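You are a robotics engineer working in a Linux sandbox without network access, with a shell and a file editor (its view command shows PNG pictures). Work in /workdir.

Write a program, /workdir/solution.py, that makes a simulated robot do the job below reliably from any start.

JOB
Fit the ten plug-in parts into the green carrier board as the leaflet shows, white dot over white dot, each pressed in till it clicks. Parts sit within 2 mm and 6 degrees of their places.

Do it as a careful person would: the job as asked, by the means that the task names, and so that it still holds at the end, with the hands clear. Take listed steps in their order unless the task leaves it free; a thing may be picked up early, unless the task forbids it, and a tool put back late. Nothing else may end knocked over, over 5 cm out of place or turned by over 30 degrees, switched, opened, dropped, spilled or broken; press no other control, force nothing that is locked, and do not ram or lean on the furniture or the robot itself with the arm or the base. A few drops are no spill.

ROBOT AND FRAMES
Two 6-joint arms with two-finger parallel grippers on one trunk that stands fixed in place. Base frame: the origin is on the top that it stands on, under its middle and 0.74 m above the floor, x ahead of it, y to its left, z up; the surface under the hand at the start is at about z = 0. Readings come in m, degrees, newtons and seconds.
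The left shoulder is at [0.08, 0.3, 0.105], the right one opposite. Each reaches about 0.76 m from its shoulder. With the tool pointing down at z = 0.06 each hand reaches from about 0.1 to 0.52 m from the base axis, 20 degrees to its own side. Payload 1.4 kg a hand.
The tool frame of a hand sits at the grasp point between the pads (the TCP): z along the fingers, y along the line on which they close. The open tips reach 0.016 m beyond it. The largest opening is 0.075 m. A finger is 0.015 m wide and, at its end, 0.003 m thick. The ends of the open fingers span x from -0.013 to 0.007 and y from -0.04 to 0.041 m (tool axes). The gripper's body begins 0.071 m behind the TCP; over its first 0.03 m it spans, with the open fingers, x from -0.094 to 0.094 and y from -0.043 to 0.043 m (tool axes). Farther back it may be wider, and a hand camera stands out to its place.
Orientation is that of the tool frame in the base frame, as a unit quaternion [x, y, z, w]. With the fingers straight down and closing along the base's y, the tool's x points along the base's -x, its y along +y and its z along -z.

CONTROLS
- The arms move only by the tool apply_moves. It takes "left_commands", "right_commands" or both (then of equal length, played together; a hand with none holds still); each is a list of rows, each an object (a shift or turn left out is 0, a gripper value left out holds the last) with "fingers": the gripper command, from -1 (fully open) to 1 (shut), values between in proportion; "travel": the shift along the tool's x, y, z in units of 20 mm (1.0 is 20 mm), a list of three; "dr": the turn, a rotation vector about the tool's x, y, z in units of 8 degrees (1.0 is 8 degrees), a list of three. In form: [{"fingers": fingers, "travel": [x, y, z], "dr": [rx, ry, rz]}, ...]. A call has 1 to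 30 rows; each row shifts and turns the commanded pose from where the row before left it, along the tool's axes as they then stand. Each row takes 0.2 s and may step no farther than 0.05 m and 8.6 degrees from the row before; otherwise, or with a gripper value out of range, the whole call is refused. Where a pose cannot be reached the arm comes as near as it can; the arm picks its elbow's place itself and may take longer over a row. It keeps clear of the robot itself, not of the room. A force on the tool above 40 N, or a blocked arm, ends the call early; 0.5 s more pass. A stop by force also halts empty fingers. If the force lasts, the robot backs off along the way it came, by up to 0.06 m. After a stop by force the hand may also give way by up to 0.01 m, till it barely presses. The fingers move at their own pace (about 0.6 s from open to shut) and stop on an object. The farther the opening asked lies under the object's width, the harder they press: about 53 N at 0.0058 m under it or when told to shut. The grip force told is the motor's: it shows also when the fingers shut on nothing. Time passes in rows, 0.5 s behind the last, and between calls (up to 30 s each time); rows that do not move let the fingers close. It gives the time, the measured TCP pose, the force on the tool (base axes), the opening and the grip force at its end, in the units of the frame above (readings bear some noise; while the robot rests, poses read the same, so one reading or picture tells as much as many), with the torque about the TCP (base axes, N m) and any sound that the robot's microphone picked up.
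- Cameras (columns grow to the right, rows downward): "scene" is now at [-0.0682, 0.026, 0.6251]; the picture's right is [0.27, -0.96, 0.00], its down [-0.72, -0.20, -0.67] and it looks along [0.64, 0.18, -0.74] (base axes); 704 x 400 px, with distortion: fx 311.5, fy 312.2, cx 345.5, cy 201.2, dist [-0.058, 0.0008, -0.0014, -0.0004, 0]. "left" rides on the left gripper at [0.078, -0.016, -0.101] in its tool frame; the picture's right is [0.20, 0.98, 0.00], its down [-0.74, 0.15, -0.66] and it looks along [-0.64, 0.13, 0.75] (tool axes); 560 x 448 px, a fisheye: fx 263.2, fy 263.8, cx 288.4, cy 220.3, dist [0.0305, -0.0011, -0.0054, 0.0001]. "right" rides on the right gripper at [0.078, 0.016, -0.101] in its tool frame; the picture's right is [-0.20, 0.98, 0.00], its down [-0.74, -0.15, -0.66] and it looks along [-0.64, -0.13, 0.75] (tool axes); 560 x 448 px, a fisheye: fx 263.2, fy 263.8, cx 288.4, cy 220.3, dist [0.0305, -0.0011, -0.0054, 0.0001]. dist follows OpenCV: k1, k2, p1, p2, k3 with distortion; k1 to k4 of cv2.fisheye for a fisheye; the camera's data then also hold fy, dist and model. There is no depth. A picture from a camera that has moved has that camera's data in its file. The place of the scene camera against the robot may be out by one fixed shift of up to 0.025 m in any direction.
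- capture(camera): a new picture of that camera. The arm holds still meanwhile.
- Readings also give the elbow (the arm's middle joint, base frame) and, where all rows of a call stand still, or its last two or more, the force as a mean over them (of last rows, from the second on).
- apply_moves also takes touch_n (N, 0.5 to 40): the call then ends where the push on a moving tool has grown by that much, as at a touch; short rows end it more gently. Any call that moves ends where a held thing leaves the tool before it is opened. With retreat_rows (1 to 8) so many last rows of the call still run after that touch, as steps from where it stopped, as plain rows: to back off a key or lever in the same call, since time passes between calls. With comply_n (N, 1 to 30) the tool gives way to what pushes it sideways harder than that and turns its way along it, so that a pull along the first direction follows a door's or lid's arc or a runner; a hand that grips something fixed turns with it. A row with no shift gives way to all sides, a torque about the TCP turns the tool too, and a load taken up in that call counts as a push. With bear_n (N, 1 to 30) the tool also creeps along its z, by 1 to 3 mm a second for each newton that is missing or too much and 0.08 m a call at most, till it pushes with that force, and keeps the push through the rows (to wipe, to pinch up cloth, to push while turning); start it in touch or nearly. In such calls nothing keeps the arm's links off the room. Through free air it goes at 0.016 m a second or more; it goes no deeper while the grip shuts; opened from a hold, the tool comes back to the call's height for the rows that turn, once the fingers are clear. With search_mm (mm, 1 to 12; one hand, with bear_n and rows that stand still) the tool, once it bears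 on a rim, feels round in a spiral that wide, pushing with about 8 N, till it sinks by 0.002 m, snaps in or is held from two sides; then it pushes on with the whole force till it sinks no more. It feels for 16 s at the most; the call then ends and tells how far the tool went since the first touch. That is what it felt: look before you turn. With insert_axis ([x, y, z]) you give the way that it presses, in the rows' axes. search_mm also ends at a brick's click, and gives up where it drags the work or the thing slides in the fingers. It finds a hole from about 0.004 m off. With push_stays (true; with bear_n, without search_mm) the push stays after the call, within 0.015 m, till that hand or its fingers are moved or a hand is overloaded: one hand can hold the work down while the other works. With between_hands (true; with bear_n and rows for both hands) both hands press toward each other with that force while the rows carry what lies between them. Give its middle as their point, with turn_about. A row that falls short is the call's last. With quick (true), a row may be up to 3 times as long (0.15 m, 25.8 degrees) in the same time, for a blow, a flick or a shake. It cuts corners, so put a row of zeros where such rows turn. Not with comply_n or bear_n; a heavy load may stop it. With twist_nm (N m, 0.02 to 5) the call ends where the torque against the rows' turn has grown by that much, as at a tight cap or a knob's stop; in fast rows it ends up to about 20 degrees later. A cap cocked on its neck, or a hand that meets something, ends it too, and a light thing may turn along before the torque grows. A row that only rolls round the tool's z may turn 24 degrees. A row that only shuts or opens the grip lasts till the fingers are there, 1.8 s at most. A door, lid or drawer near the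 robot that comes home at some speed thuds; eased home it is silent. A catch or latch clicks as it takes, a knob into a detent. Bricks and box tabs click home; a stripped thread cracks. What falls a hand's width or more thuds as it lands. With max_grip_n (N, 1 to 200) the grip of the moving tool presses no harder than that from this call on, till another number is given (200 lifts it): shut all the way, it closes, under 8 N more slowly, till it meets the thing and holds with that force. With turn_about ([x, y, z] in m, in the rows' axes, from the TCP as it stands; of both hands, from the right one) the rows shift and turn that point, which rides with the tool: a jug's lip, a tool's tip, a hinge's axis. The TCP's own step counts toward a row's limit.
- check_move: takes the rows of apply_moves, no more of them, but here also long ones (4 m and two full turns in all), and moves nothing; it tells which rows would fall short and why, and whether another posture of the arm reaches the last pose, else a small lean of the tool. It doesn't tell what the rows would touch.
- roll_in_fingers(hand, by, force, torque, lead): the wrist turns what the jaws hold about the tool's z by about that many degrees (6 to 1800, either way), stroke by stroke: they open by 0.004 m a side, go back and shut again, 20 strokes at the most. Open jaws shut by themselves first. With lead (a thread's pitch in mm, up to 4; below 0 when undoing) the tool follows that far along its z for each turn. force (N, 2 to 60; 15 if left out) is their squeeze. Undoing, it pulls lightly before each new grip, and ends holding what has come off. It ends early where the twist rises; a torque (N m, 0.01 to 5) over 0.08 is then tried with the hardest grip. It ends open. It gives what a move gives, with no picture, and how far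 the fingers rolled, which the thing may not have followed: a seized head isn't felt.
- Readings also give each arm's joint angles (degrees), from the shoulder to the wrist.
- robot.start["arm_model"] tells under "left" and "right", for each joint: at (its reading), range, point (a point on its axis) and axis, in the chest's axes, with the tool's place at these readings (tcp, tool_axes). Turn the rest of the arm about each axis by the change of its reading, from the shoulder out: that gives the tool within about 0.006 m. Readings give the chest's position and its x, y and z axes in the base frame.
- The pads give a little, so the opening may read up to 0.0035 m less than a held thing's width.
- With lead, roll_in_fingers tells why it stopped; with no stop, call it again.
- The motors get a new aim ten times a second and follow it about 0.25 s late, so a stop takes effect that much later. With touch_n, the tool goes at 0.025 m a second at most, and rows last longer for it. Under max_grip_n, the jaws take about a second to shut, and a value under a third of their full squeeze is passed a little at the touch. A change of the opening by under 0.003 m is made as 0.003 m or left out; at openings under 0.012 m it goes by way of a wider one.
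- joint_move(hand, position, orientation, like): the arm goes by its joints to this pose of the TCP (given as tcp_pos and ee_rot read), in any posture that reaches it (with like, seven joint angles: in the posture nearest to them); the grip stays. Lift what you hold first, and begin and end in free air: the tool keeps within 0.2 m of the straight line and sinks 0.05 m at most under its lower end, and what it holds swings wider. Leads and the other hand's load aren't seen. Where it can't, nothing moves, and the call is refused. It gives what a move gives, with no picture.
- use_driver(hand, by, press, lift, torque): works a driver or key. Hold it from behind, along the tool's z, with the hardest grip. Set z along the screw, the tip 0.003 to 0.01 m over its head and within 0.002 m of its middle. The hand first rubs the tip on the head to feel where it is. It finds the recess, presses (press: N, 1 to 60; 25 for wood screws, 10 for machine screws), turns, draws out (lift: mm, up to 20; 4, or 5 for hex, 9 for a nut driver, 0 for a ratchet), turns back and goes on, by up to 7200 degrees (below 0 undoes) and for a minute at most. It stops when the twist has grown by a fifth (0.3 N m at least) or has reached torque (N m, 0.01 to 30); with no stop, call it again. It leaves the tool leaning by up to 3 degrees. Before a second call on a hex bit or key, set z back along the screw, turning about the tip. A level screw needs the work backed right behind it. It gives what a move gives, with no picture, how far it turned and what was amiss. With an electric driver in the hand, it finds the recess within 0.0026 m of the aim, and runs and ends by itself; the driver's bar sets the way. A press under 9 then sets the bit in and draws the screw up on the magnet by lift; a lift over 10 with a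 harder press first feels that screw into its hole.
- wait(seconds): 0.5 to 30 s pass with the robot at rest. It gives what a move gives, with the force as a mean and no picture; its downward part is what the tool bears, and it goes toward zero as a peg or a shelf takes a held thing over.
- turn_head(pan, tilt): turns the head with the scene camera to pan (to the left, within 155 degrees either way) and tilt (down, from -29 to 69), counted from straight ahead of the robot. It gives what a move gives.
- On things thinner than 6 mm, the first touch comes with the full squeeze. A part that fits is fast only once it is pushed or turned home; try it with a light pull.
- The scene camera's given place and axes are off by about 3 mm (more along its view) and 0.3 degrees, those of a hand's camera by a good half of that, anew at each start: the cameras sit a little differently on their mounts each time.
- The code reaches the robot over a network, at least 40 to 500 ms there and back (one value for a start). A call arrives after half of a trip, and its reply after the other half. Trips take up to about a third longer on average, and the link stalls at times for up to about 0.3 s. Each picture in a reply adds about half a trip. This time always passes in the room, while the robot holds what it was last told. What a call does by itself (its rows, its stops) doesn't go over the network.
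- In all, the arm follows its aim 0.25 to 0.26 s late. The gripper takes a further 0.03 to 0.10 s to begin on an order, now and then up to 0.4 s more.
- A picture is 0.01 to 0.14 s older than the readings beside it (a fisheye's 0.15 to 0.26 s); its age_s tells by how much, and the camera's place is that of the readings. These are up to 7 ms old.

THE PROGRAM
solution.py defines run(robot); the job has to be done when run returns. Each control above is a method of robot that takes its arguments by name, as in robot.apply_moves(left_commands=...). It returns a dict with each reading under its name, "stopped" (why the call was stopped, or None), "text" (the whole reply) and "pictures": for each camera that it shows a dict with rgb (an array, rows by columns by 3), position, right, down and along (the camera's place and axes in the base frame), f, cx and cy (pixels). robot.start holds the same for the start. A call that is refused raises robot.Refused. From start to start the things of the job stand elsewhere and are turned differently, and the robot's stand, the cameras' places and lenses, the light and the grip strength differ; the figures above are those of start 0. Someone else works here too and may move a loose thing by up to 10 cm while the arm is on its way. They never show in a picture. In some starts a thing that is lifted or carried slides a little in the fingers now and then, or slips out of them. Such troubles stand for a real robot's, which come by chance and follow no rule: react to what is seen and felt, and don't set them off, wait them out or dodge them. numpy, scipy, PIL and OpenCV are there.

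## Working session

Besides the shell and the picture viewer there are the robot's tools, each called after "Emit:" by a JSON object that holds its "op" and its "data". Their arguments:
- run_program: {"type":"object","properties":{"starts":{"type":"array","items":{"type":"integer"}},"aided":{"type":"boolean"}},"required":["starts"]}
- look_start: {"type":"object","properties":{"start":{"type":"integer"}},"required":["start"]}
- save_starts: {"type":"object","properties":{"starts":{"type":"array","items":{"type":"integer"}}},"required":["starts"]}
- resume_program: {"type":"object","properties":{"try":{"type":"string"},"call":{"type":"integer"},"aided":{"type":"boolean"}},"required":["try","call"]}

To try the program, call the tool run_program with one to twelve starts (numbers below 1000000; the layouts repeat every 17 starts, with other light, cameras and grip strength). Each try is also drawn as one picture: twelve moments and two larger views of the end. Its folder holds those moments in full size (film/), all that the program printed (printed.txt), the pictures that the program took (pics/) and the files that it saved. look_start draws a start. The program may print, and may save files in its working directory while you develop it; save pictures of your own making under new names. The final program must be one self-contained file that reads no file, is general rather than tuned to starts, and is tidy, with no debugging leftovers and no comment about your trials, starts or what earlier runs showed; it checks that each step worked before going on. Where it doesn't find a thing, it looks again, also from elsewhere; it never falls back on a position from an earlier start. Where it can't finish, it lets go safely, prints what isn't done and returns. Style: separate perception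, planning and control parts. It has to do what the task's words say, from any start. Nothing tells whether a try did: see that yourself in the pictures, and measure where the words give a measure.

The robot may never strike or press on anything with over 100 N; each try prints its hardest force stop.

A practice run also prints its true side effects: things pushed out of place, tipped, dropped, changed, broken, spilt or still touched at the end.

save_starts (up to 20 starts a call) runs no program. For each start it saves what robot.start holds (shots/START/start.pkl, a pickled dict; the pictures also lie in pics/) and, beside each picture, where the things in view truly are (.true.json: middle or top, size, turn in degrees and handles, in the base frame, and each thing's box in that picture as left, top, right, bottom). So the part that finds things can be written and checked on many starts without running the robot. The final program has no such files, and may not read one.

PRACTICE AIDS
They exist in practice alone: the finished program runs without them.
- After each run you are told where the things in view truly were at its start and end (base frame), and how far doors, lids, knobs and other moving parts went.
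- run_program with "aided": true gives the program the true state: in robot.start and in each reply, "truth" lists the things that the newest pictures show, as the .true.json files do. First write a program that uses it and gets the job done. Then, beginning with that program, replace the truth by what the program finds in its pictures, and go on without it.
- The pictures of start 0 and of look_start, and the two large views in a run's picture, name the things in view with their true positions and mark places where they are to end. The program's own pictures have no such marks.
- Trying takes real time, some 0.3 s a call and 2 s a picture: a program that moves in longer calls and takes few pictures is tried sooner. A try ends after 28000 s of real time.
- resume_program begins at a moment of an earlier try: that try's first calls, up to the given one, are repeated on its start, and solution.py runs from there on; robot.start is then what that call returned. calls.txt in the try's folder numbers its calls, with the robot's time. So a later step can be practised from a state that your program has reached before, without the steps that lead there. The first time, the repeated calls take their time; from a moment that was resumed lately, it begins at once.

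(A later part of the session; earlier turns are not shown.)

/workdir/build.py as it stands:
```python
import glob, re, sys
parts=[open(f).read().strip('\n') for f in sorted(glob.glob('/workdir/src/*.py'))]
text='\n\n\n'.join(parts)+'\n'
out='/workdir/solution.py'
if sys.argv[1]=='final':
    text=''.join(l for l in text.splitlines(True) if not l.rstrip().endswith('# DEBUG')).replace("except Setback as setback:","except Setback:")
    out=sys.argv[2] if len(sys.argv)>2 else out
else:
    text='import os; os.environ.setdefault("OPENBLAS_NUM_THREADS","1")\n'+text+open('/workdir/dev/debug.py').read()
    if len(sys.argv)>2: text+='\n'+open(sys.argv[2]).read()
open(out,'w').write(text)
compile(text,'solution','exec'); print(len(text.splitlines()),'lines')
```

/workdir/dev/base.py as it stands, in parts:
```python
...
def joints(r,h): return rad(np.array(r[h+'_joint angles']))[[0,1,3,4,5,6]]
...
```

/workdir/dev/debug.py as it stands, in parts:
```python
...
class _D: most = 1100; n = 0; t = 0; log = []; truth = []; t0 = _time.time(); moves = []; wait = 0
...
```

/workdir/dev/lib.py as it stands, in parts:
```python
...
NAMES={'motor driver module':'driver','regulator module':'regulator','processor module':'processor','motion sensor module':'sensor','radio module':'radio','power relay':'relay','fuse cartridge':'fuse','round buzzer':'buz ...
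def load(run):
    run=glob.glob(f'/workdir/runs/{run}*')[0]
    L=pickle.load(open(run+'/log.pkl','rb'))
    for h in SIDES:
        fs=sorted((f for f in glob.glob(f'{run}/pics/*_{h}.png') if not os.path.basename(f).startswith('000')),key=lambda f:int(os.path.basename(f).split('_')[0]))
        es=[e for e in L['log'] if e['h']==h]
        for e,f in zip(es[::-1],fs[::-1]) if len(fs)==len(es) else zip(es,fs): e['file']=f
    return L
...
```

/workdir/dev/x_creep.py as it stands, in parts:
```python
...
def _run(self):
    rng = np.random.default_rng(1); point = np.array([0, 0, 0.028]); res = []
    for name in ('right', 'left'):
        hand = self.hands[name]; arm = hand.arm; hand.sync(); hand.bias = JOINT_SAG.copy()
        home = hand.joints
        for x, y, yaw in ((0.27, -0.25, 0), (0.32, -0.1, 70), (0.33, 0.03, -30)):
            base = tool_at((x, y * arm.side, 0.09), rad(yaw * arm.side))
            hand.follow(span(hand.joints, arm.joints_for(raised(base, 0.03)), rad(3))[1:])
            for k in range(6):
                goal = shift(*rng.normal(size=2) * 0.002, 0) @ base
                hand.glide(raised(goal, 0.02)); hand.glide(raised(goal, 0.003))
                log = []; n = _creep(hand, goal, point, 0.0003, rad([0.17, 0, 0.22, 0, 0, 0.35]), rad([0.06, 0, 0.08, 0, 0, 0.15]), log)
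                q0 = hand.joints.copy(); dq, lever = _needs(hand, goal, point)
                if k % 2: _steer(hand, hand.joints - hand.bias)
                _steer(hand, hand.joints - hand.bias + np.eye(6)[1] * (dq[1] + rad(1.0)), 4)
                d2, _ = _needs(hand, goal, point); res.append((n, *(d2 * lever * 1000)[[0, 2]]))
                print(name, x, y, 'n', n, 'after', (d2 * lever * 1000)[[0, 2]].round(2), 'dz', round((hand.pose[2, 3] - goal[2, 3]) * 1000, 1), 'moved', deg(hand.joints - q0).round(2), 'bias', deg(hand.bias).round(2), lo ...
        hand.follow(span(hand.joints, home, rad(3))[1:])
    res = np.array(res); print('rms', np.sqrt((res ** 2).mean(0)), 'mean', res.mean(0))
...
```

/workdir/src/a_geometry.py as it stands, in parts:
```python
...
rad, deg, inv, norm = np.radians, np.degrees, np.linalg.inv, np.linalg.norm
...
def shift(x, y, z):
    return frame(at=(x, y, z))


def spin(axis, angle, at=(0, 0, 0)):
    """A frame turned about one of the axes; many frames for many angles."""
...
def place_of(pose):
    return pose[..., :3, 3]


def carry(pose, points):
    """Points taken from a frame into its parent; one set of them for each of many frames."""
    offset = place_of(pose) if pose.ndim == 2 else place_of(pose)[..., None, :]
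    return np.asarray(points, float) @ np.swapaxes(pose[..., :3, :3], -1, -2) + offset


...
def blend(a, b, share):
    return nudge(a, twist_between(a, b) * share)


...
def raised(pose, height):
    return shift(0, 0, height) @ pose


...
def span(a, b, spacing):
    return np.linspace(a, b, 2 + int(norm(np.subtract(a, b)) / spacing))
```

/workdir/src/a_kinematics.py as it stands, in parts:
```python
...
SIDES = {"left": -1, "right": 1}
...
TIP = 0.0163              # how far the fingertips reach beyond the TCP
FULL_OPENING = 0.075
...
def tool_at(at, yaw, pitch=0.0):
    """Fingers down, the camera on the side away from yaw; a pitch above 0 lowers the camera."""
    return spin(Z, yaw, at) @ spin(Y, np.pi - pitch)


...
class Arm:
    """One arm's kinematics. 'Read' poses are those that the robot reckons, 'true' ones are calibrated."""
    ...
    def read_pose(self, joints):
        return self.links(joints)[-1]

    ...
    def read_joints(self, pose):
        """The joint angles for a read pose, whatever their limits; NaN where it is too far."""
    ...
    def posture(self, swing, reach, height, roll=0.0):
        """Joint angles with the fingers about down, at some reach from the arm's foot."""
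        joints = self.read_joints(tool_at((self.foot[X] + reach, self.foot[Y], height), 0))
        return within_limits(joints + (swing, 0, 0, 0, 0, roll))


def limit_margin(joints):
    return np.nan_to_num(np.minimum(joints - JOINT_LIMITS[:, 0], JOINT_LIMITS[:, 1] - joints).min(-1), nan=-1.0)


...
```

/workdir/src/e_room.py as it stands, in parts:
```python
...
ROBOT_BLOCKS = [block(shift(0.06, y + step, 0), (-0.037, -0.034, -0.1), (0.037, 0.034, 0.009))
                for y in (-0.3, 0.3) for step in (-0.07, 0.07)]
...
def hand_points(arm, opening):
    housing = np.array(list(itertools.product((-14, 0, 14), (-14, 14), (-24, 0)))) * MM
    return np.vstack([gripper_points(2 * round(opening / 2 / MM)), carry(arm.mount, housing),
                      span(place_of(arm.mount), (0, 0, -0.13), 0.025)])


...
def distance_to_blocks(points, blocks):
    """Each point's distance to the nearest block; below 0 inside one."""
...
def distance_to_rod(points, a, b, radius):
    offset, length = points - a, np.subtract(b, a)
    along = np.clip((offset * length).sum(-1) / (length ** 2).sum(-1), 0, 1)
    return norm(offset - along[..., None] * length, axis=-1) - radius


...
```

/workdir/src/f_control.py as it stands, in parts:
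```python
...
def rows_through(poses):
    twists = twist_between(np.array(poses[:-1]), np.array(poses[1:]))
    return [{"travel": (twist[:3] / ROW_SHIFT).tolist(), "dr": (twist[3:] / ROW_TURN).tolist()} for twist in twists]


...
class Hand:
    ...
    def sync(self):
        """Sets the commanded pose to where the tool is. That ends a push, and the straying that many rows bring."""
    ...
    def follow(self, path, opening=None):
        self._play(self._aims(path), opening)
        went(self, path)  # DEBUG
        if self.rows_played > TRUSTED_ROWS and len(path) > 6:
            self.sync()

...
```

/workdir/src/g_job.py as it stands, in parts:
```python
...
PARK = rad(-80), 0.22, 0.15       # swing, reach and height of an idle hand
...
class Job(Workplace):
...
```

View /workdir/shots/11/pics/000_scene.png

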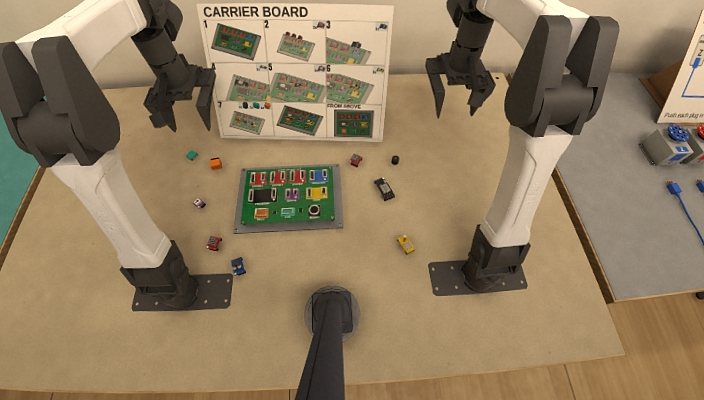

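```bash
cd /workdir/dev; ls -t *.py | head -12; ls ../runs/026*/; sed -n 1,40p $(grep -l probe.pkl *.py | grep -v x_probe | head -1)
```

```text
land.py
debug.py
x_drops.py
e3.py
p3h.py
p4.py
p1.py
e2.py
s3.py
e1.py
t31.py
p3.py
../runs/026_start0/:
calls.txt
film
film.png
log.pkl
pics
printed.txt
probe.pkl
solution.py

../runs/026_start2/:
calls.txt
film
film.png
log.pkl
pics
printed.txt
probe.pkl
solution.py
from lib import *
import collections
D=[d for r in ('026_start0','026_start2') for d in pickle.load(open(f'/workdir/runs/{r}/probe.pkl','rb'))]
S=[]
for d in D:
    m=re.search(r'\(row (\d+): ([^;]*)',d['text'])
    d['why']=m.group(2) if m else 'ok'; d['k']=int(m.group(1))-8 if m else None
if __name__=='__main__':
    print(collections.Counter((d['h'],d['target'],d['why'],None if d['k'] is None else d['k']>0) for d in D))
    for d in D[:4]: print(len(d['q']),d['text'])
```

```bash
cd /workdir/dev; python - <<'E'
from lib import *
rows=[]
for s in range(17):
    seen={}
    for f in glob.glob(f'/workdir/shots/{s}/pics/*.true.json'):
        for t in json.load(open(f))['things']:
            if t['name'] in NAMES: seen[tuple(t['centre'])]=t
    for c,t in seen.items():
        d=np.hypot(c[0]-0.06,abs(c[1])-0.3); p=distance_to_blocks(np.array([[c[0],c[1],0.005]]),ROBOT_BLOCKS)[0]
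        rows.append((d,s,NAMES[t['name']],c,p,np.hypot(c[0]+0.03,c[1]),t['yaw']))
for r in sorted(rows)[:16]: print(round(r[0],3),r[1],r[2],r[3][:2],'plate',round(r[4],3),'yaw',r[6])
print(sorted(round(r[5],3) for r in rows)[:6], sorted(r[3][0] for r in rows)[:8], len(rows))
E
python - <<'E'
import cv2
i=cv2.imread('/workdir/shots/11/pics/000_scene.png')[215:330,110:290]
cv2.imwrite('/workdir/tmp/a.png',cv2.resize(i,None,fx=5,fy=5,interpolation=cv2.INTER_CUBIC))
E
```

```text
0.096 0 relay (0.156, 0.295) plate 1.0 yaw 177.0
0.103 1 driver (0.148, 0.246) plate 1.0 yaw -128.0
0.109 0 regulator (0.136, 0.222) plate 0.039 yaw 90.0
0.112 6 regulator (0.125, 0.209) plate 0.028 yaw 67.0
0.113 11 driver (0.16, 0.248) plate 1.0 yaw 167.0
0.116 12 relay (0.148, -0.225) plate 1.0 yaw -34.0
0.119 11 regulator (0.106, 0.19) plate 0.011 yaw -162.0
0.123 2 driver (0.16, 0.228) plate 1.0 yaw -16.0
0.131 3 sensor (0.159, 0.214) plate 1.0 yaw 79.0
0.137 4 driver (0.183, 0.24) plate 1.0 yaw -175.0
0.138 7 driver (0.102, 0.169) plate 0.027 yaw -100.0
0.144 4 radio (0.138, -0.179) plate 0.044 yaw -37.0
0.146 13 fuse (0.173, 0.207) plate 1.0 yaw 36.0
0.148 0 radio (0.188, 0.226) plate 1.0 yaw -91.0
0.148 6 driver (0.129, -0.169) plate 0.042 yaw -113.0
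0.151 8 radio (0.188, 0.219) plate 1.0 yaw 110.0
[np.float64(0.114), np.float64(0.128), np.float64(0.139), np.float64(0.153), np.float64(0.171), np.float64(0.176)] [0.072, 0.076, 0.08, 0.09, 0.096, 0.102, 0.103, 0.105] 168
```

View /workdir/tmp/a.png

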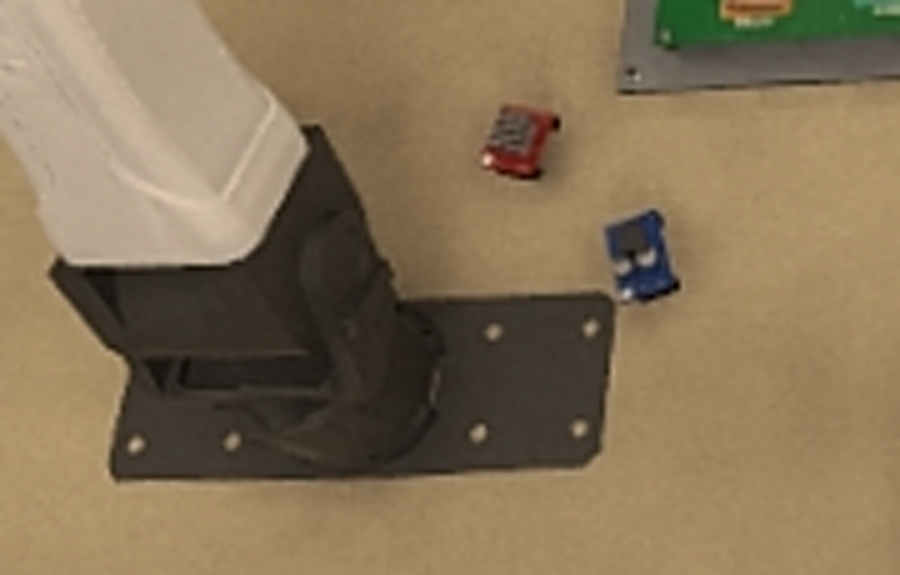

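```bash
cd /workdir; cat > dev/x_probe2.py <<'E'
def _probe(self):
    _D.most = 9000
    for hand in self.hands.values():
        hand.sync()
        back = hand.arm.posture(hand.joints[0], *PARK[1:], hand.joints[5])
        hand.follow([*span(hand.joints, back, rad(5))[1:], *span(back, hand.arm.posture(*PARK), rad(6))[1:]])
    out = []
    eleven = any(abs(t['centre'][0] - 0.106) < 0.002 and abs(t['centre'][1] - 0.19) < 0.002 for t in _D.truth)
    def ready(name, opening):
        hand, other = self.hands[name], self.other(self.hands[name])
        other.follow(span(other.joints, other.arm.posture(*PARK), rad(6))[1:])
        hand.follow(span(hand.joints, hand.arm.posture(0, 0.25, 0.15), rad(6))[1:], opening); hand.sync()
        return hand
    def ask(hand, poses, fingers=None, **tags):
        arm = hand.arm; q = arm.read_joints(poses); ok = limit_margin(q) > rad(1.0)
        if not ok[:3].all(): return
        n = len(ok) if ok.all() else ok.argmin(); poses, q = poses[:n], q[:n]
        rows = rows_through([hand.aim, *arm.read_pose(np.linspace(hand.joints, q[0], 5)[1:-1]), *poses])
        if fingers is not None: rows[0]['fingers'] = 1 - 2 * fingers / FULL_OPENING
        try: text = self.robot.check_move(**{f"{hand.name}_commands": rows})["text"]
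        except self.robot.Refused as e: text = 'REFUSED ' + str(e)
        out.append(dict(h=hand.name, q=q, text=text[:700], other=self.other(hand).joints.copy(), opening=hand.opening, fingers=fingers, full=n == len(ok), **tags))
    if eleven:
        for name in SIDES:
            hand = ready(name, 0.03)
            for k, pitch, cant, z in itertools.product(range(4), range(-45, 61, 15), (-25, -12, 0, 12, 25), (0.005, 0.013)):
                tool = tool_at((0.106, 0.19, z), rad(18 + 90 * k), rad(pitch)) @ spin(X, rad(cant)) @ shift(0, 0, -TIP)
                ask(hand, np.array([raised(tool, h) for h in np.linspace(0.04, 0, 11)]), exp='grasp', k=k, pitch=pitch, cant=cant, z=z)
    else:
        for opening, fingers in ((0.004, None), (0.075, None), (0.075, 0.004)):
            hand = ready('right', opening)
            for z, x in itertools.product((0.003, 0.012, 0.022, 0.035, 0.05, 0.07) if opening < 0.01 else (0.003, 0.022), np.arange(0.0, 0.17, 0.012)):
                ask(hand, np.array([tool_at((x, y, z), np.pi / 2, rad(-50)) @ shift(0, 0, -TIP) for y in 0.14 + 0.006 * np.arange(26)]), fingers, exp='front', x=x, z=z)
        hand = ready('left', 0.03)
        for az, yaw, z in itertools.product((-80, -60, -40, -20, 0), range(0, 360, 15), (0.005, 0.03)):
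            ask(hand, np.array([tool_at((0.06 + r * np.cos(rad(az)), 0.3 + r * np.sin(rad(az)), z), rad(az + yaw)) @ shift(0, 0, -TIP) for r in 0.21 - 0.006 * np.arange(26)]), exp='own', az=az, yaw=yaw, z=z)
    pickle.dump(out, open('probe.pkl', 'wb'))
Job.run = _probe
E
python build.py dev dev/x_probe2.py
```

```text
2307 lines
```

Emit:
{"op": "run_program", "data": {"starts": [11,0], "aided": true}}

```text
start 11: the program ran to its end; ended at 77 s after 298 calls; force stops 0; side effects: none; picture: runs/029_start11/film.png
truly, at the start (base frame, m): motor driver module middle [0.16, 0.248, 0.011], turned 167.0 degrees; motor driver module middle [0.359, -0.07, 0.011], turned 149.0 degrees; regulator module middle [0.106, 0.19, 0.01], turned -162.0 degrees; processor module middle [0.274, -0.131, 0.007], turned 21.0 degrees; motion sensor module middle [0.258, 0.297, 0.009], turned -131.0 degrees; radio module middle [0.135, -0.16, 0.01], turned 26.0 degrees; power relay middle [0.368, 0.274, 0.009], turned -78.0 degrees; fuse cartridge middle [0.4, 0.342, 0.005], turned -34.0 degrees; round buzzer middle [0.353, -0.167, 0.009], turned -136.0 degrees; leaflet middle [0.529, 0.057, 0.133], turned -95.0 degrees
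truly, at the end (base frame, m): motor driver module middle [0.16, 0.248, 0.011], turned 167.0 degrees; motor driver module middle [0.154, 0.355, 0.011], turned 131.0 degrees; motor driver module middle [0.359, -0.07, 0.011], turned 149.0 degrees; regulator module middle [0.106, 0.19, 0.01], turned -162.0 degrees; processor module middle [0.274, -0.131, 0.007], turned 21.0 degrees; motion sensor module middle [0.258, 0.297, 0.009], turned -131.0 degrees; radio module middle [0.135, -0.16, 0.01], turned 26.0 degrees; power relay middle [0.368, 0.274, 0.009], turned -78.0 degrees; fuse cartridge middle [0.4, 0.342, 0.005], turned -34.0 degrees; round buzzer middle [0.353, -0.167, 0.009], turned -136.0 degrees; leaflet middle [0.529, 0.057, 0.133], turned -95.0 degrees
{}
real 41 waiting 41 cpu 1 MB 99 calls 298 sim 60.0

start 0: the program ran to its end; ended at 84 s after 188 calls; force stops 0; side effects: none; picture: runs/029_start0/film.png
truly, at the start (base frame, m): motor driver module middle [0.454, 0.183, 0.011], turned 81.0 degrees; motor driver module middle [0.312, 0.427, 0.011], turned -140.0 degrees; motor driver module middle [0.205, -0.064, 0.011], turned 59.0 degrees; regulator module middle [0.136, 0.222, 0.01], turned 90.0 degrees; processor module middle [0.298, 0.009, 0.007], turned 168.0 degrees; motion sensor module middle [0.09, 0.462, 0.009], turned 8.0 degrees; radio module middle [0.188, 0.226, 0.01], turned -91.0 degrees; power relay middle [0.156, 0.295, 0.009], turned 177.0 degrees; fuse cartridge middle [0.359, 0.343, 0.005], turned 67.0 degrees; round buzzer middle [0.46, 0.044, 0.009], turned -158.0 degrees; leaflet middle [0.599, 0.219, 0.133], turned -93.0 degrees
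truly, at the end (base frame, m): motor driver module middle [0.454, 0.183, 0.011], turned 81.0 degrees; motor driver module middle [0.312, 0.427, 0.011], turned -140.0 degrees; motor driver module middle [0.205, -0.064, 0.011], turned 59.0 degrees; regulator module middle [0.136, 0.222, 0.01], turned 90.0 degrees; processor module middle [0.298, 0.009, 0.007], turned 168.0 degrees; motion sensor module middle [0.09, 0.462, 0.009], turned 8.0 degrees; radio module middle [0.188, 0.226, 0.01], turned -91.0 degrees; power relay middle [0.156, 0.295, 0.009], turned 177.0 degrees; fuse cartridge middle [0.359, 0.343, 0.005], turned 67.0 degrees; round buzzer middle [0.46, 0.044, 0.009], turned -158.0 degrees; leaflet middle [0.599, 0.219, 0.133], turned -93.0 degrees
{}
real 33 waiting 33 cpu 1 MB 99 calls 188 sim 36.1
```

```bash
cd /workdir/dev; cat > q1.py <<'E'
from lib import *
def rd(r):
    D=pickle.load(open(glob.glob(f'/workdir/runs/{r}*/probe.pkl')[0],'rb'))
    for d in D:
        m=re.search(r'\(row (\d+): ([^;]*)',d['text'])
        d['why']=m.group(2) if m else ('ok' if 'REFUSED' not in d['text'] else 'refused'); d['n']=int(m.group(1))-4 if m else None
    return D
if __name__=='__main__':
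    import collections
    A,B=rd('029_start11'),rd('029_start0')
    print(collections.Counter((d['exp'],d['why']) for d in A+B))
    for h in SIDES:
      for z in (0.005,0.013):
        print(h,z)
        for k in range(4):
            print(' k',k,' | '.join(''.join(next((('.' if d['full'] else '-') if d['why']=='ok' else 'X' if d['n']<=0 else str(min(9,11-d['n'])) for d in A if (d['h'],d['z'],d['k'],d['pitch'],d['cant'])==(h,z,k,p,c)),' ') for c in (-25,-12,0,12,25)) for p in range(-45,61,15)))
    for key in sorted({(round(d['opening'],3),str(d['fingers']),d['z']) for d in B if d['exp']=='front'}):
        print(key,[None if d['n'] is None else round(140+6*d['n']) for d in B if d['exp']=='front' and (round(d['opening'],3),str(d['fingers']),d['z'])==key])
    print([(d['az'],d['yaw'],d['z'],None if d['n'] is None else 210-6*d['n'],210-6*(len(d['q'])-1)) for d in B if d['exp']=='own'][:70])
E
python q1.py
```

```text
Counter({('grasp', "the arm would meet the robot's body"): 236, ('own', "the arm would meet the robot's body"): 170, ('grasp', 'ok'): 50})
left 0.005
 k 0 ..XXX | .9XXX | 9XXXX | 9XXXX | XXXXX | XXXX  |       |      
 k 1 XX X  | X   X | X   X |       |       |       |       |      
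 k 2 XXXXX | XXXXX | XXXXX | XXXX9 | XXXX9 |       |       |      
 k 3 9.... | ..... | .3661 | 9XXXX | XXXXX | XXXXX | XXXXX |      
left 0.013
 k 0 ..9XX | .9XXX | 89XXX | 99XXX | 9XXXX |  XXX  |       |      
 k 1 XX    | X     | X   X |       |       |       |       |      
 k 2 XXXXX | XXXXX | XXXX9 | XXX99 | XXX98 |       |       |      
 k 3 9...  | ..... | .144. | 7XXXX | XXXXX | XXXXX | XXXXX |      
right 0.005
 k 0       | .     | 99    | 9X    | XXX   | XXX   | XXX   | XXX  
 k 1       |       |       |       |   99X | .269X | ....9 | .....
 k 2  XXX  |   XXX |   XXX |   XX9 |    99 |     . |       |      
 k 3       |       |       |       |       |       |       |      
right 0.013
 k 0       | .     | 7     | 99    | 9XX   | 9XX   | XXX   | XXX  
 k 1       |       |       |       |   899 | ..479 | ....8 | ....6
 k 2   XX  |   XXX |   XX9 |   X99 |    98 |     . |       |      
 k 3       |       |       |       |       |       |       |      
[(-80, 0, 0.005, 156, 60), (-80, 0, 0.03, 150, 60), (-80, 15, 0.005, 132, 60), (-80, 15, 0.03, 114, 60), (-80, 30, 0.005, 114, 60), (-80, 30, 0.03, 114, 60), (-80, 45, 0.005, 126, 60), (-80, 45, 0.03, 120, 60), (-80, 60, 0.005, 132, 60), (-80, 60, 0.03, 126, 60), (-80, 75, 0.005, 138, 60), (-80, 75, 0.03, 132, 60), (-80, 90, 0.005, 138, 60), (-80, 90, 0.03, 132, 60), (-80, 105, 0.005, 138, 60), (-80, 105, 0.03, 132, 60), (-80, 120, 0.005, 144, 60), (-80, 120, 0.03, 132, 60), (-80, 240, 0.005, 162, 60), (-80, 240, 0.03, 144, 60), (-80, 255, 0.005, 144, 60), (-80, 255, 0.03, 138, 60), (-80, 270, 0.005, 138, 60), (-80, 270, 0.03, 132, 60), (-80, 285, 0.005, 138, 60), (-80, 285, 0.03, 132, 60), (-80, 300, 0.005, 138, 60), (-80, 300, 0.03, 132, 60), (-80, 315, 0.005, 132, 60), (-80, 315, 0.03, 126, 60), (-80, 330, 0.005,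 150, 60), (-80, 330, 0.03, 144, 60), (-80, 345, 0.005, 156, 60), (-80, 345, 0.03, 150, 60), (-60, 0, 0.005, 156, 60), (-60, 0, 0.03, 150, 60), (-60, 15, 0.005, 132, 60), (-60, 15, 0.03, 114, 60), (-60, 30, 0.005, 96, 60), (-60, 30, 0.03, 96, 60), (-60, 45, 0.005, 90, 60), (-60, 45, 0.03, 90, 60), (-60, 60, 0.005, 102, 60), (-60, 60, 0.03, 102, 60), (-60, 75, 0.005, 114, 60), (-60, 75, 0.03, 108, 60), (-60, 90, 0.005, 120, 60), (-60, 90, 0.03, 114, 60), (-60, 105, 0.005, 126, 60), (-60, 105, 0.03, 114, 60), (-60, 120, 0.005, 126, 60), (-60, 120, 0.03, 120, 60), (-60, 240, 0.005, 156, 60), (-60, 240, 0.03, 132, 60), (-60, 255, 0.005, 144, 60), (-60, 255, 0.03, 126, 60), (-60, 270, 0.005, 132, 60), (-60, 270, 0.03, 120, 60), (-60, 285, 0.005, 126, 60), (-60, 285, 0.03, 114, 60), (-60, 300, 0.005, 126, 60), (-60, 300, 0.03, 114, 60), (-60, 315, 0.005, 120, 60), (-60, 315, 0.03, 114, 60), (-60, 330, 0.005, 150, 60), (-60, 330, 0.03, 144, 60), (-60, 345, 0.005, 156, 60), (-60, 345, 0.03, 150, 60), (-40, 0, 0.005, 156, 60), (-40, 0, 0.03, 150, 60)]
```

```bash
cd /workdir; python - <<'E'
s=open('dev/x_probe2.py').read()
s=s.replace("np.pi / 2, rad(-50)","np.pi / 2, rad(55)").replace("0.14 + 0.006 * np.arange(26)","0.14 + 0.005 * np.arange(26)")
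s=s.replace("""        hand = ready('left', 0.03)
        for az, yaw, z in itertools.product((-80, -60, -40, -20, 0), range(0, 360, 15), (0.005, 0.03)):""","""        hand = ready('left', 0.004)
        for az, yaw, z in itertools.product((-90, -45, 0), range(0, 360, 15), (0.005, 0.03, 0.06, 0.09)):""")
s=s.replace("    pickle.dump(out","""        rng = np.random.default_rng(1)
        for name, opening in (('left', 0.02), ('left', 0.06), ('right', 0.02), ('right', 0.06)):
            hand = ready(name, opening); goal = len(out) + 350
            while len(out) < goal:
                az, z = rng.uniform(-1.8, 0.6), rng.choice([0.004, 0.012, 0.025, 0.045, 0.08])
                turn = tool_at((0, 0, 0), rng.uniform(-np.pi, np.pi), rad(rng.uniform(-45, 60))) @ spin(X, rad(rng.uniform(-20, 20))) @ shift(0, 0, -TIP)
                ask(hand, np.array([shift(0.06 + r * np.cos(az), 0.3 + r * np.sin(az), z) @ turn for r in 0.2 - 0.006 * np.arange(26)]), exp='random')
    pickle.dump(out""")
open('dev/x_probe2.py','w').write(s)
E
python build.py dev dev/x_probe2.py
```

```text
2314 lines
```

Emit:
{"op": "run_program", "data": {"starts": [0], "aided": true}}

```text
start 0: the program ran to its end; ended at 552 s after 1785 calls; force stops 0; side effects: none; picture: runs/030_start0/film.png
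truly, at the start (base frame, m): motor driver module middle [0.454, 0.183, 0.011], turned 81.0 degrees; motor driver module middle [0.312, 0.427, 0.011], turned -140.0 degrees; motor driver module middle [0.205, -0.064, 0.011], turned 59.0 degrees; regulator module middle [0.136, 0.222, 0.01], turned 90.0 degrees; processor module middle [0.298, 0.009, 0.007], turned 168.0 degrees; motion sensor module middle [0.09, 0.462, 0.009], turned 8.0 degrees; radio module middle [0.188, 0.226, 0.01], turned -91.0 degrees; power relay middle [0.156, 0.295, 0.009], turned 177.0 degrees; fuse cartridge middle [0.359, 0.343, 0.005], turned 67.0 degrees; round buzzer middle [0.46, 0.044, 0.009], turned -158.0 degrees; leaflet middle [0.599, 0.219, 0.133], turned -93.0 degrees
truly, at the end (base frame, m): motor driver module middle [0.454, 0.183, 0.011], turned 81.0 degrees; motor driver module middle [0.312, 0.427, 0.011], turned -140.0 degrees; motor driver module middle [0.205, -0.064, 0.011], turned 59.0 degrees; regulator module middle [0.136, 0.222, 0.01], turned 90.0 degrees; processor module middle [0.298, 0.009, 0.007], turned 168.0 degrees; radio module middle [0.188, 0.226, 0.01], turned -91.0 degrees; power relay middle [0.156, 0.295, 0.009], turned 177.0 degrees; fuse cartridge middle [0.359, 0.343, 0.005], turned 67.0 degrees; round buzzer middle [0.46, 0.044, 0.009], turned -158.0 degrees
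{}
real 296 waiting 293 cpu 4 MB 107 calls 1785 sim 452.9
```

```bash
cd /workdir/dev; python - <<'E'
from q1 import *
B=rd('030_start0')
import collections
print(collections.Counter((d['exp'],d['why']) for d in B))
print('x',[round(x*1000) for x in np.arange(0,0.17,0.012)])
for key in sorted({(round(d['opening'],3),str(d['fingers']),d['z']) for d in B if d['exp']=='front'}):
    print(key,[None if d['n'] is None else round(140+5*d['n']) for d in B if d['exp']=='front' and (round(d['opening'],3),str(d['fingers']),d['z'])==key])
for az in (-90,-45,0):
    print('yaw',[d['yaw'] for d in B if d['exp']=='own' and d['az']==az and d['z']==0.005])
    for z in (0.005,0.03,0.06,0.09):
        print(az,z,[None if d['n'] is None else 210-6*d['n'] for d in B if d['exp']=='own' and d['az']==az and d['z']==z])
E
```

```text
Counter({('random', "the arm would meet the robot's body"): 1103, ('random', 'ok'): 185, ('own', "the arm would meet the robot's body"): 183, ('front', "the arm would meet the robot's body"): 118, ('random', 'the arm would meet the other arm'): 112, ('front', 'ok'): 32, ('own', 'ok'): 21})
x [0, 12, 24, 36, 48, 60, 72, 84, 96, 108, 120, 132, 144, 156, 168]
(0.004, 'None', 0.003) [140, 140, 140, 140, 140, 140, 195, 195, 205, 215, 240, None, None, None, None]
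(0.004, 'None', 0.012) [140, 140, 140, 140, 140, 140, 140, 195, 200, 215, 245, None, None, None, None]
(0.004, 'None', 0.022) [140, 140, 140, 140, 140, 140, 140, 195, 200, 215, 250, None, None, None, None]
(0.004, 'None', 0.035) [140, 140, 140, 140, 140, 140, 140, 150, 200, 215, 260, None, None, None, None]
(0.004, 'None', 0.05) [140, 140, 140, 140, 140, 140, 140, 155, 200, 215, None, None, None, None, None]
(0.004, 'None', 0.07) [140, 140, 140, 140, 140, 140, 255, 260, None, None, None, None, None, None, None]
(0.075, '0.004', 0.003) [140, 140, 140, 140, 140, 140, 200, 195, 195, 195, 195, 205, 215, 240, None]
(0.075, '0.004', 0.022) [140, 140, 140, 140, 140, 140, 140, 190, 190, 190, 195, 200, 220, 250, None]
(0.075, 'None', 0.003) [140, 140, 140, 140, 140, 140, 200, 195, 195, 195, 195, 205, 215, 240, None]
(0.075, 'None', 0.022) [140, 140, 140, 140, 140, 140, 140, 190, 190, 190, 195, 200, 220, 255, None]
yaw [0, 15, 30, 45, 60, 75, 90, 105, 120, 240, 255, 270, 285, 300, 315, 330, 345]
-90 0.005 [210, 132, 120, 126, 126, 132, 126, 132, 210, 138, 210, 210, 210, 210, 210, 210, 210]
-90 0.03 [150, 120, 120, 120, 120, 120, 120, 120, 126, 126, 120, 210, 210, 210, 210, 210, 210]
-90 0.06 [126, 84, 78, 78, 84, 84, 84, 84, 96, 96, 84, 78, 78, 78, 84, 120, 126]
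-90 0.09 [96, 72, 72, 72, 72, 72, None, None, None, None, None, None, None, 72, 72, 78, 96]
yaw [0, 15, 30, 45, 60, 75, 90, 105, 120, 240, 255, 270, 285, 300, 315, 330, 345]
-45 0.005 [156, 132, 96, 84, 96, 102, 108, 108, 120, 132, 120, 108, 96, 96, 114, 150, 156]
-45 0.03 [150, 114, 78, 84, 96, 102, 102, 102, 114, 114, 102, 96, 96, 90, 108, 144, 150]
-45 0.06 [126, 78, 78, 78, 84, 84, 78, 84, 96, 96, 84, 78, 78, 84, 84, 120, 126]
-45 0.09 [90, 72, 72, 72, 72, 72, None, None, None, None, None, None, None, 72, 72, 78, 96]
yaw [0, 15, 30, 45, 60, 75, 90, 105, 120, 240, 255, 270, 285, 300, 315, 330, 345]
0 0.005 [156, 126, 96, 84, 96, 102, 108, 108, 120, 120, 108, 96, 96, 90, 114, 150, 156]
0 0.03 [150, 114, 78, 84, 90, 102, 102, 102, 114, 114, 102, 96, 96, 90, 108, 144, 150]
0 0.06 [126, 72, 78, 78, 84, 84, 78, 84, 96, 96, 84, 78, 78, 78, 84, 120, 126]
0 0.09 [90, 72, 72, 72, 72, 72, None, None, None, None, None, None, None, 66, 72, 78, 96]
```

```bash
cd /workdir/dev; cat > q2.py <<'E'
from q1 import *
S=[]
for r in ('029_start11','029_start0','030_start0'):
    for d in rd(r):
        if d['why']=="the arm would meet the robot's body" and 0<d['n']<len(d['q']):
            a=Arm(d['h']); S.append((a.read_pose(d['q'][d['n']-1]),a.read_pose(d['q'][d['n']]),d['opening'],d['h'],d['exp'],d['q'][d['n']]))
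S=[s for s in S if norm(place_of(s[1])[:2]-(0.06,0.3))<0.2 and not (s[3]=='right' and place_of(s[1])[0]<0.085)]
T=np.array([blend(s[0],s[1],0.5) for s in S]); OP=np.array([s[2] for s in S]); SIDE=np.array([SIDES[s[3]] for s in S])
print(len(S))
def box(p,half,c):
    o=np.abs(p-c)-half
    return norm(np.maximum(o,0),axis=-1)+np.minimum(o.max(-1),0)
def cyl(p,R,H,c=(0.06,0.3)):
    o=np.stack([norm(p[...,:2]-c,axis=-1)-R,p[...,2]-H],-1)
    return norm(np.maximum(o,0),axis=-1)+np.minimum(o.max(-1),0)
if __name__=='__main__':
    P=np.array([carry(t,hand_points(Arm(s[3]),s[2])) for t,s in zip(T,S)]); L=hand_points(Arm('left'),0.03)
    def parts(v):
        R,H,bx,by,bz,m=v/1000
        return cyl(P,R,H)-m, box(P,(bx,by,0.1),(0.06,0.3,bz-0.1))-m
    f=lambda v: np.minimum(*parts(v)).min(1)*1000
    o=least_squares(f,[48,70,37,104,15,10],loss='soft_l1',f_scale=2); print(o.x.round(1)); r=f(o.x); print(np.percentile(r,[1,5,25,50,75,95,99]).round(1))
    a,b=parts(o.x); which=a.min(1)<b.min(1); idx=np.minimum(a,b).argmin(1)
    for w in (True,False):
        for i in np.unique(idx[which==w]):
            sel=(idx==i)&(which==w)
            if sel.sum()>8: print('cyl' if w else 'plate',(L[i]*1000).round(),sel.sum(),np.percentile(r[sel],[10,50,90]).round(1))
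E
python q2.py
```

```text
1231
[149.  231.8 242.8 277.7 149.4 -99.4]
[-13.1  -7.   -0.5  -0.3   0.8   8.2  19.1]
cyl [ 7. 18. 16.] 10 [-10.9  -2.6  13.8]
cyl [ 16. -29. -26.] 13 [ 2.9  4.  10. ]
cyl [ 16.  29. -26.] 20 [2.7 4.  7.4]
cyl [ 19. -35. -40.] 11 [-0.1  6.1 27.3]
cyl [ 19.  35. -40.] 10 [-8.1  6.6  9.3]
cyl [ 22. -41. -55.] 11 [-1.1  0.7  2.4]
cyl [ 22.  41. -55.] 24 [-6.5 -0.5  6.5]
cyl [ 28. -47. -70.] 20 [-11.3  -5.2  -0.9]
cyl [  28.  -47. -100.] 14 [-11.   -5.6  -1.3]
cyl [ 28.  47. -70.] 43 [-13.   -7.4  -1.9]
cyl [  28.   47. -100.] 13 [-16.5  -8.3  -2.8]
cyl [ 85. -32. -92.] 9 [ 0.7  1.4 14.6]
cyl [ 107.   -8. -110.] 11 [-1.2 -0.8  0.4]
plate [ -7. -15.  16.] 14 [-0.5 -0.3 10.1]
plate [ 1. 15. 11.] 12 [-0.5 -0.4 -0. ]
plate [-25. -15.  -3.] 91 [-0.5 -0.5 -0.5]
plate [-25.  15.  -3.] 11 [-0.5 -0.5 -0.1]
plate [-33. -15. -12.] 10 [-0.5 -0.3 -0.1]
plate [-33. -23. -12.] 10 [-0.5 -0.4  0. ]
plate [-33.  23. -12.] 15 [-0.5 -0.4  1.2]
plate [-18. -15. -12.] 12 [-0.5 -0.2  0.1]
plate [ 13.  23. -12.] 10 [-0.3 -0.2  1.3]
plate [-54. -15. -26.] 59 [1.5 1.5 1.5]
plate [-54.  15. -26.] 17 [-0.4  1.5  1.5]
plate [-37. -15. -26.] 9 [-0.5  0.   1.5]
plate [-19. -15. -26.] 12 [-0.4 -0.1  1.5]
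plate [-19. -29. -26.] 11 [-0.5 -0.3 -0.1]
plate [-19.  29. -26.] 10 [-0.5 -0.4  0.1]
plate [ -2. -15. -26.] 22 [-0.5 -0.2  1.2]
plate [ -2. -29. -26.] 13 [-0.5  0.1  1.5]
plate [ -2.  15. -26.] 12 [-0.5 -0.3  0.2]
plate [ -2.  29. -26.] 14 [-0.5 -0.3  0.5]
plate [ 16. -15. -26.] 11 [-0.5  1.4  1.5]
plate [ 16. -29. -26.] 18 [-0.5  0.3  2.8]
plate [ 16.  15. -26.] 9 [-0.5 -0.1  0.4]
plate [ 16.  29. -26.] 10 [-0.3 -0.   2.3]
plate [-19. -15. -40.] 22 [-0.4  0.8  0.8]
plate [  0.  15. -40.] 13 [-0.4 -0.2  0.4]
```

```bash
cd /workdir/dev; cat > q3.py <<'E'
from q2 import *
P=np.array([carry(t,hand_points(Arm(s[3]),s[2])) for t,s in zip(T,S)]); L=hand_points(Arm('left'),0.03)
def parts(v):
    R,H,bx,by,bz,m=v/1000
    return cyl(P,R,H)-m, box(P,(bx,by,0.1),(0.06,0.3,bz-0.1))-m
f=lambda v: np.minimum(*parts(v)).min(1)*1000
o=least_squares(f,[48,70,37,104,15,10],bounds=([30,40,25,90,0,0],[70,130,60,130,40,25]),loss='soft_l1',f_scale=2); print(o.x.round(1)); r=f(o.x); print(np.percentile(r,[1,5,25,50,75,95,99]).round(1))
a,b=parts(o.x); which=a.min(1)<b.min(1); idx=np.minimum(a,b).argmin(1)
for w in (True,False):
    for i in np.unique(idx[which==w]):
        sel=(idx==i)&(which==w)
        if sel.sum()>8: print('cyl' if w else 'plate',(L[i]*1000).round(),sel.sum(),np.percentile(r[sel],[10,50,90]).round(1))
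E
python q3.py
```

```text
1231
[ 38.9 130.   25.   93.2  40.   15.3]
[-20.3 -12.5  -4.4  -0.    4.3  14.1  23.1]
cyl [  7. -18.  16.] 11 [-2.2  5.1 23. ]
cyl [ 7. 18. 16.] 14 [-14.7  -3.4   8.8]
cyl [ 16. -29. -26.] 13 [-1.5 -0.5  6.2]
cyl [ 16.  29. -26.] 22 [-1.5  1.   5.7]
cyl [ 19. -35. -40.] 12 [-4.7  3.1 27.6]
cyl [-98.  28. -55.] 9 [-21.   -6.7  -2.4]
cyl [-38. -41. -55.] 9 [ 6.   8.4 11.3]
cyl [-38.  41. -55.] 11 [ 9.3 13.2 21.1]
cyl [  2. -41. -55.] 11 [-7.9  0.4  9.4]
cyl [  2.  41. -55.] 13 [-1.2  7.2 15.6]
cyl [ 22. -41. -55.] 29 [-4.8 -0.5  6.4]
cyl [ 22.  41. -55.] 30 [-10.   -3.3   4.8]
cyl [-64. -47. -70.] 10 [ 0.4  3.1 10.5]
cyl [-64.  47. -70.] 20 [0.4 3.2 5.3]
cyl [-34. -47. -70.] 16 [0.5 4.6 6.2]
cyl [-34.  47. -70.] 15 [0.7 6.2 6.2]
cyl [ -3. -47. -70.] 13 [-2.2  3.8  4.4]
cyl [ -3.  47. -70.] 13 [3.2 3.8 9.8]
cyl [ 28. -47. -70.] 41 [-11.6  -4.5   3.1]
cyl [  28.  -47. -100.] 20 [-15.3  -8.    1.1]
cyl [ 28.  47. -70.] 70 [-17.3  -9.9   0.2]
cyl [  28.   47. -100.] 22 [-21.3  -7.6  -0.8]
cyl [ 101.  -35. -110.] 37 [-4.8 -1.2  4.4]
cyl [ 85. -32. -92.] 44 [-3.8  6.3 21.7]
cyl [ 107.   -8. -110.] 28 [-8.5 -1.5  5.6]
cyl [ 91.  -4. -92.] 44 [-7.   9.1 17.9]
plate [ -7. -15.  16.] 9 [-6.   2.9  8.8]
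plate [ -7. -18.  16.] 19 [-1.7  1.7  3.7]
plate [-7. 15. 16.] 24 [-7.9 -3.2  4.6]
plate [-7. 18. 16.] 27 [-7.2 -1.8  3.9]
plate [  7. -15.  16.] 16 [-3.6  0.8  2.4]
plate [  7. -18.  16.] 20 [-9.7 -2.1 17.9]
plate [ 7. 18. 16.] 34 [-7.4  0.3  5.5]
plate [ 9. 20.  5.] 18 [-7.3  0.2  4.3]
plate [-25. -21.  -3.] 9 [-3.2  3.4  8.9]
plate [11. 21. -3.] 9 [-7.2 -1.4  2. ]
plate [-33.  23. -12.] 9 [-3.1 -0.9  2.7]
plate [ 13.  23. -12.] 15 [-8.9 -4.6  2.7]
plate [-54. -22. -26.] 13 [-1.3  3.8  8.2]
plate [ 16.  29. -26.] 23 [-5.7 -2.4  4. ]
plate [-75. -25. -40.] 9 [-1.1  5.2  8. ]
plate [ 19.  35. -40.] 18 [-5.1 -0.   4.4]
plate [-95. -47. -70.] 13 [-5.4 -0.8  7.4]
plate [ 107.   -8. -110.] 9 [-25.9 -12.5  -2.5]
plate [ 91.  -4. -92.] 15 [-13.3  -3.9   1.8]
```

```bash
cd /workdir/dev; cat > q4.py <<'E'
from q2 import *
rng=np.random.default_rng(0)
# spheres: x,y,z,r, share of half opening ; mirrored in y
fing=np.array([(0,3,10,8),(-5,5,-5,12),(-12,8,-22,20),(-45,8,-30,12),(-10,12,-45,22),(-50,10,-48,18),(-85,8,-55,14)],float)
body=np.array([(0,22,-80,28),(-35,22,-80,28),(-70,22,-80,28),(-44,0,-130,40),(-10,0,-110,30)],float)
cam=np.array([(90,16,-105,25),(45,8,-115,20)],float)
x0=np.r_[fing.ravel(),body.ravel(),cam.ravel(),[48,100,40,65,10]]
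def geo(x):
    f,b,c=x[:28].reshape(-1,4),x[28:48].reshape(-1,4),x[48:56].reshape(-1,4)
    N=len(T); pts=[];rs=[]
    for s in (-1,1):
        p=np.tile(f[:,:3],(N,1,1)); p[...,1]=s*(p[...,1]+OP[:,None]*500); pts.append(p); rs.append(f[:,3])
        pts.append(np.tile(b[:,:3]*(1,s,1),(N,1,1))); rs.append(b[:,3])
    p=np.tile(c[:,:3],(N,1,1)); p[...,1]*=SIDE[:,None]; pts.append(p); rs.append(c[:,3])
    p=np.concatenate(pts,1); r=np.concatenate(rs)
    W=np.einsum('nij,nkj->nki',T[:,:3,:3],p)+T[:,None,:3,3]*1000
    R,H,pr,pl,pz=x[56:]
    return distance_to_rod(W,np.array((60,300,0.)),np.array((60,300,H)),R)-r, distance_to_rod(W,np.array((60,300-pl,pz)),np.array((60,300+pl,pz)),pr)-r
def f(x):
    a,b=geo(x); return np.r_[np.minimum(a,b).min(1),(x-x0)*0.1]
o=least_squares(f,x0,loss='soft_l1',f_scale=2,max_nfev=60); r=f(o.x)[:len(T)]
print(np.percentile(r,[1,5,25,50,75,95,99]).round(1)); print(o.x[:56].reshape(-1,4).round()); print(o.x[56:].round(1))
a,b=geo(o.x); print(np.bincount(np.minimum(a,b).argmin(1)), (a.min(1)<b.min(1)).mean())
E
python q4.py
```

```text
1231
[-19.7  -8.4  -2.1   0.2   2.    5.9  13.6]
[[  -2.   -2.    9.   22.]
 [  -5.    5.   -5.   12.]
 [   5.   11.  -24.   17.]
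 [ -29.    2.  -25.   26.]
 [   7.   23.  -56.   17.]
 [ -48.    8.  -62.   36.]
 [ -90.   15.  -47.   -2.]
 [   0.   47.  -77.   12.]
 [ -35.   28.  -87.   31.]
 [ -76.   29.  -84.   30.]
 [ -48.   10. -149.   36.]
 [ -10.   -0. -110.   30.]
 [  97.   23.  -75.   12.]
 [  92.   19. -108.   23.]]
[ 48.1 106.9  31.5  70.2  38.7]
[104   0  40  33  64  69   1  35  16  35   2   0 180   0  88  62 122  60   4  51  13  16   1   0 130 105] 0.536961819658814
```

```bash
cd /workdir/dev; sed -i 's/\[70,130,60,130,40,25\]/[70,130,60,130,90,25]/; s/\[48,70,37,104,15,10\]/[48,100,37,104,60,10]/' q3.py; python q3.py | awk 'NR<=3 || $(NF-3)>19'; cat > q5.py <<'E'
from q2 import *
P=np.array([carry(t,hand_points(Arm(s[3]),s[2])) for t,s in zip(T,S)]); L=hand_points(Arm('left'),0.03)*1000
zone=np.where(L[:,2]>-20,0,np.where(L[:,2]>-60,1,np.where(L[:,0]<40,2,3)))
def parts(v):
    R,H,pr,pl,pz=v[:5]/1000; m=np.r_[v[5:8],0][zone]/1000
    return distance_to_rod(P,np.array((.06,.3,0.)),np.array((.06,.3,H)),R)-m, distance_to_rod(P,np.array((.06,.3-pl,pz)),np.array((.06,.3+pl,pz)),pr)-m
f=lambda v: np.minimum(*parts(v)).min(1)*1000
o=least_squares(f,[48,100,40,70,30,10,5,0],loss='soft_l1',f_scale=2); print(o.x.round(1)); r=f(o.x); print(np.percentile(r,[1,5,25,50,75,95,99]).round(1))
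a,b=parts(o.x); idx=np.minimum(a,b).argmin(1)
for i in np.unique(idx):
    sel=(idx==i)
    if sel.sum()>14: print(L[i].round(),sel.sum(),np.percentile(r[sel],[10,50,90]).round(1))
E
python q5.py
```

```text
1231
[ 54.8 130.   33.3 104.   57.5   1.6]
[-19.8 -13.8  -3.4  -0.1   3.4  14.4  28.9]
cyl [ 16. -29. -26.] 19 [-0.4  2.9 24. ]
cyl [ 16.  29. -26.] 25 [-3.5  0.7  3.4]
cyl [-38.  41. -55.] 14 [ 2.9 10.9 17.8]
cyl [  2. -41. -55.] 13 [-0.3 -0.3  7. ]
cyl [ 22. -41. -55.] 28 [-3.4  0.4  4. ]
cyl [ 22.  41. -55.] 26 [-10.4  -0.3   3.6]
cyl [ -64.  -47. -100.] 9 [0.1 3.2 5. ]
cyl [ 28. -47. -70.] 46 [-12.9  -5.7   6.9]
cyl [ 28.  47. -70.] 70 [-15.8 -12.   -1.9]
cyl [  28.   47. -100.] 17 [-22.7  -4.6  -1. ]
cyl [ 101.  -35. -110.] 29 [-5.2 -0.4  7.5]
cyl [ 85. -32. -92.] 41 [-5.4  7.6 29.1]
cyl [ 88. -18. -92.] 11 [ 6.5 10.  19.8]
cyl [ 91.  -4. -92.] 47 [-3.9  9.3 24.2]
plate [-7. 15. 16.] 21 [-3.3 -1.9  5.3]
plate [ 7. 18. 16.] 28 [-4.7  0.1  6.8]
plate [ 13.  23. -12.] 23 [-5.7  0.9  2.7]
plate [ 16.  29. -26.] 22 [-6.6 -1.5  2.2]
plate [-38. -35. -40.] 9 [ 1.3  3.3 10.7]
1231
[ 55.  117.3  39.3  70.8  40.3   3.5   2.6  -5.5]
[-21.8 -12.7  -4.2   0.1   3.9  10.9  20.8]
[-7. 18. 16.] 20 [-14.2  -0.3   2.7]
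[  7. -18.  16.] 27 [-6.6 -0.  16.6]
[ 7. 18. 16.] 49 [-20.4   1.1   3.8]
[-25.  21.  -3.] 26 [-2.7 -0.2  1.8]
[11. 21. -3.] 22 [-4.1 -1.9  0.6]
[ 16. -29. -26.] 16 [-5.6 -0.3 24.1]
[ 16.  29. -26.] 40 [-7.5 -2.6  4.5]
[-75. -25. -40.] 20 [-6.7 -1.2 10.2]
[ 19.  35. -40.] 30 [-7.9 -2.3  4.3]
[-98. -28. -55.] 19 [-14.3   3.2  10.6]
[-98.  28. -55.] 16 [-13.8  -5.3  -1. ]
[-38. -41. -55.] 17 [0.1 5.3 9.2]
[-38.  41. -55.] 21 [ 0.1  9.2 11.5]
[  2.  41. -55.] 26 [-0.8  3.9 12.4]
[ 22. -41. -55.] 48 [-8.6 -1.2  5.9]
[ 22.  41. -55.] 71 [-12.6  -5.7   3. ]
[-64.  47. -70.] 15 [ 2.7 10.1 10.1]
[ 28. -47. -70.] 29 [-11.2  -5.2   0.9]
[ 28.  47. -70.] 51 [-13.2  -6.1   4.9]
[ 101.  -35. -110.] 54 [-4.5  0.1  6.1]
[ 85. -32. -92.] 34 [-4.7  0.3 11. ]
[ 107.   -8. -110.] 45 [-7.6 -0.3  6. ]
[ 91.  -4. -92.] 43 [-9.   0.7 17.4]
```

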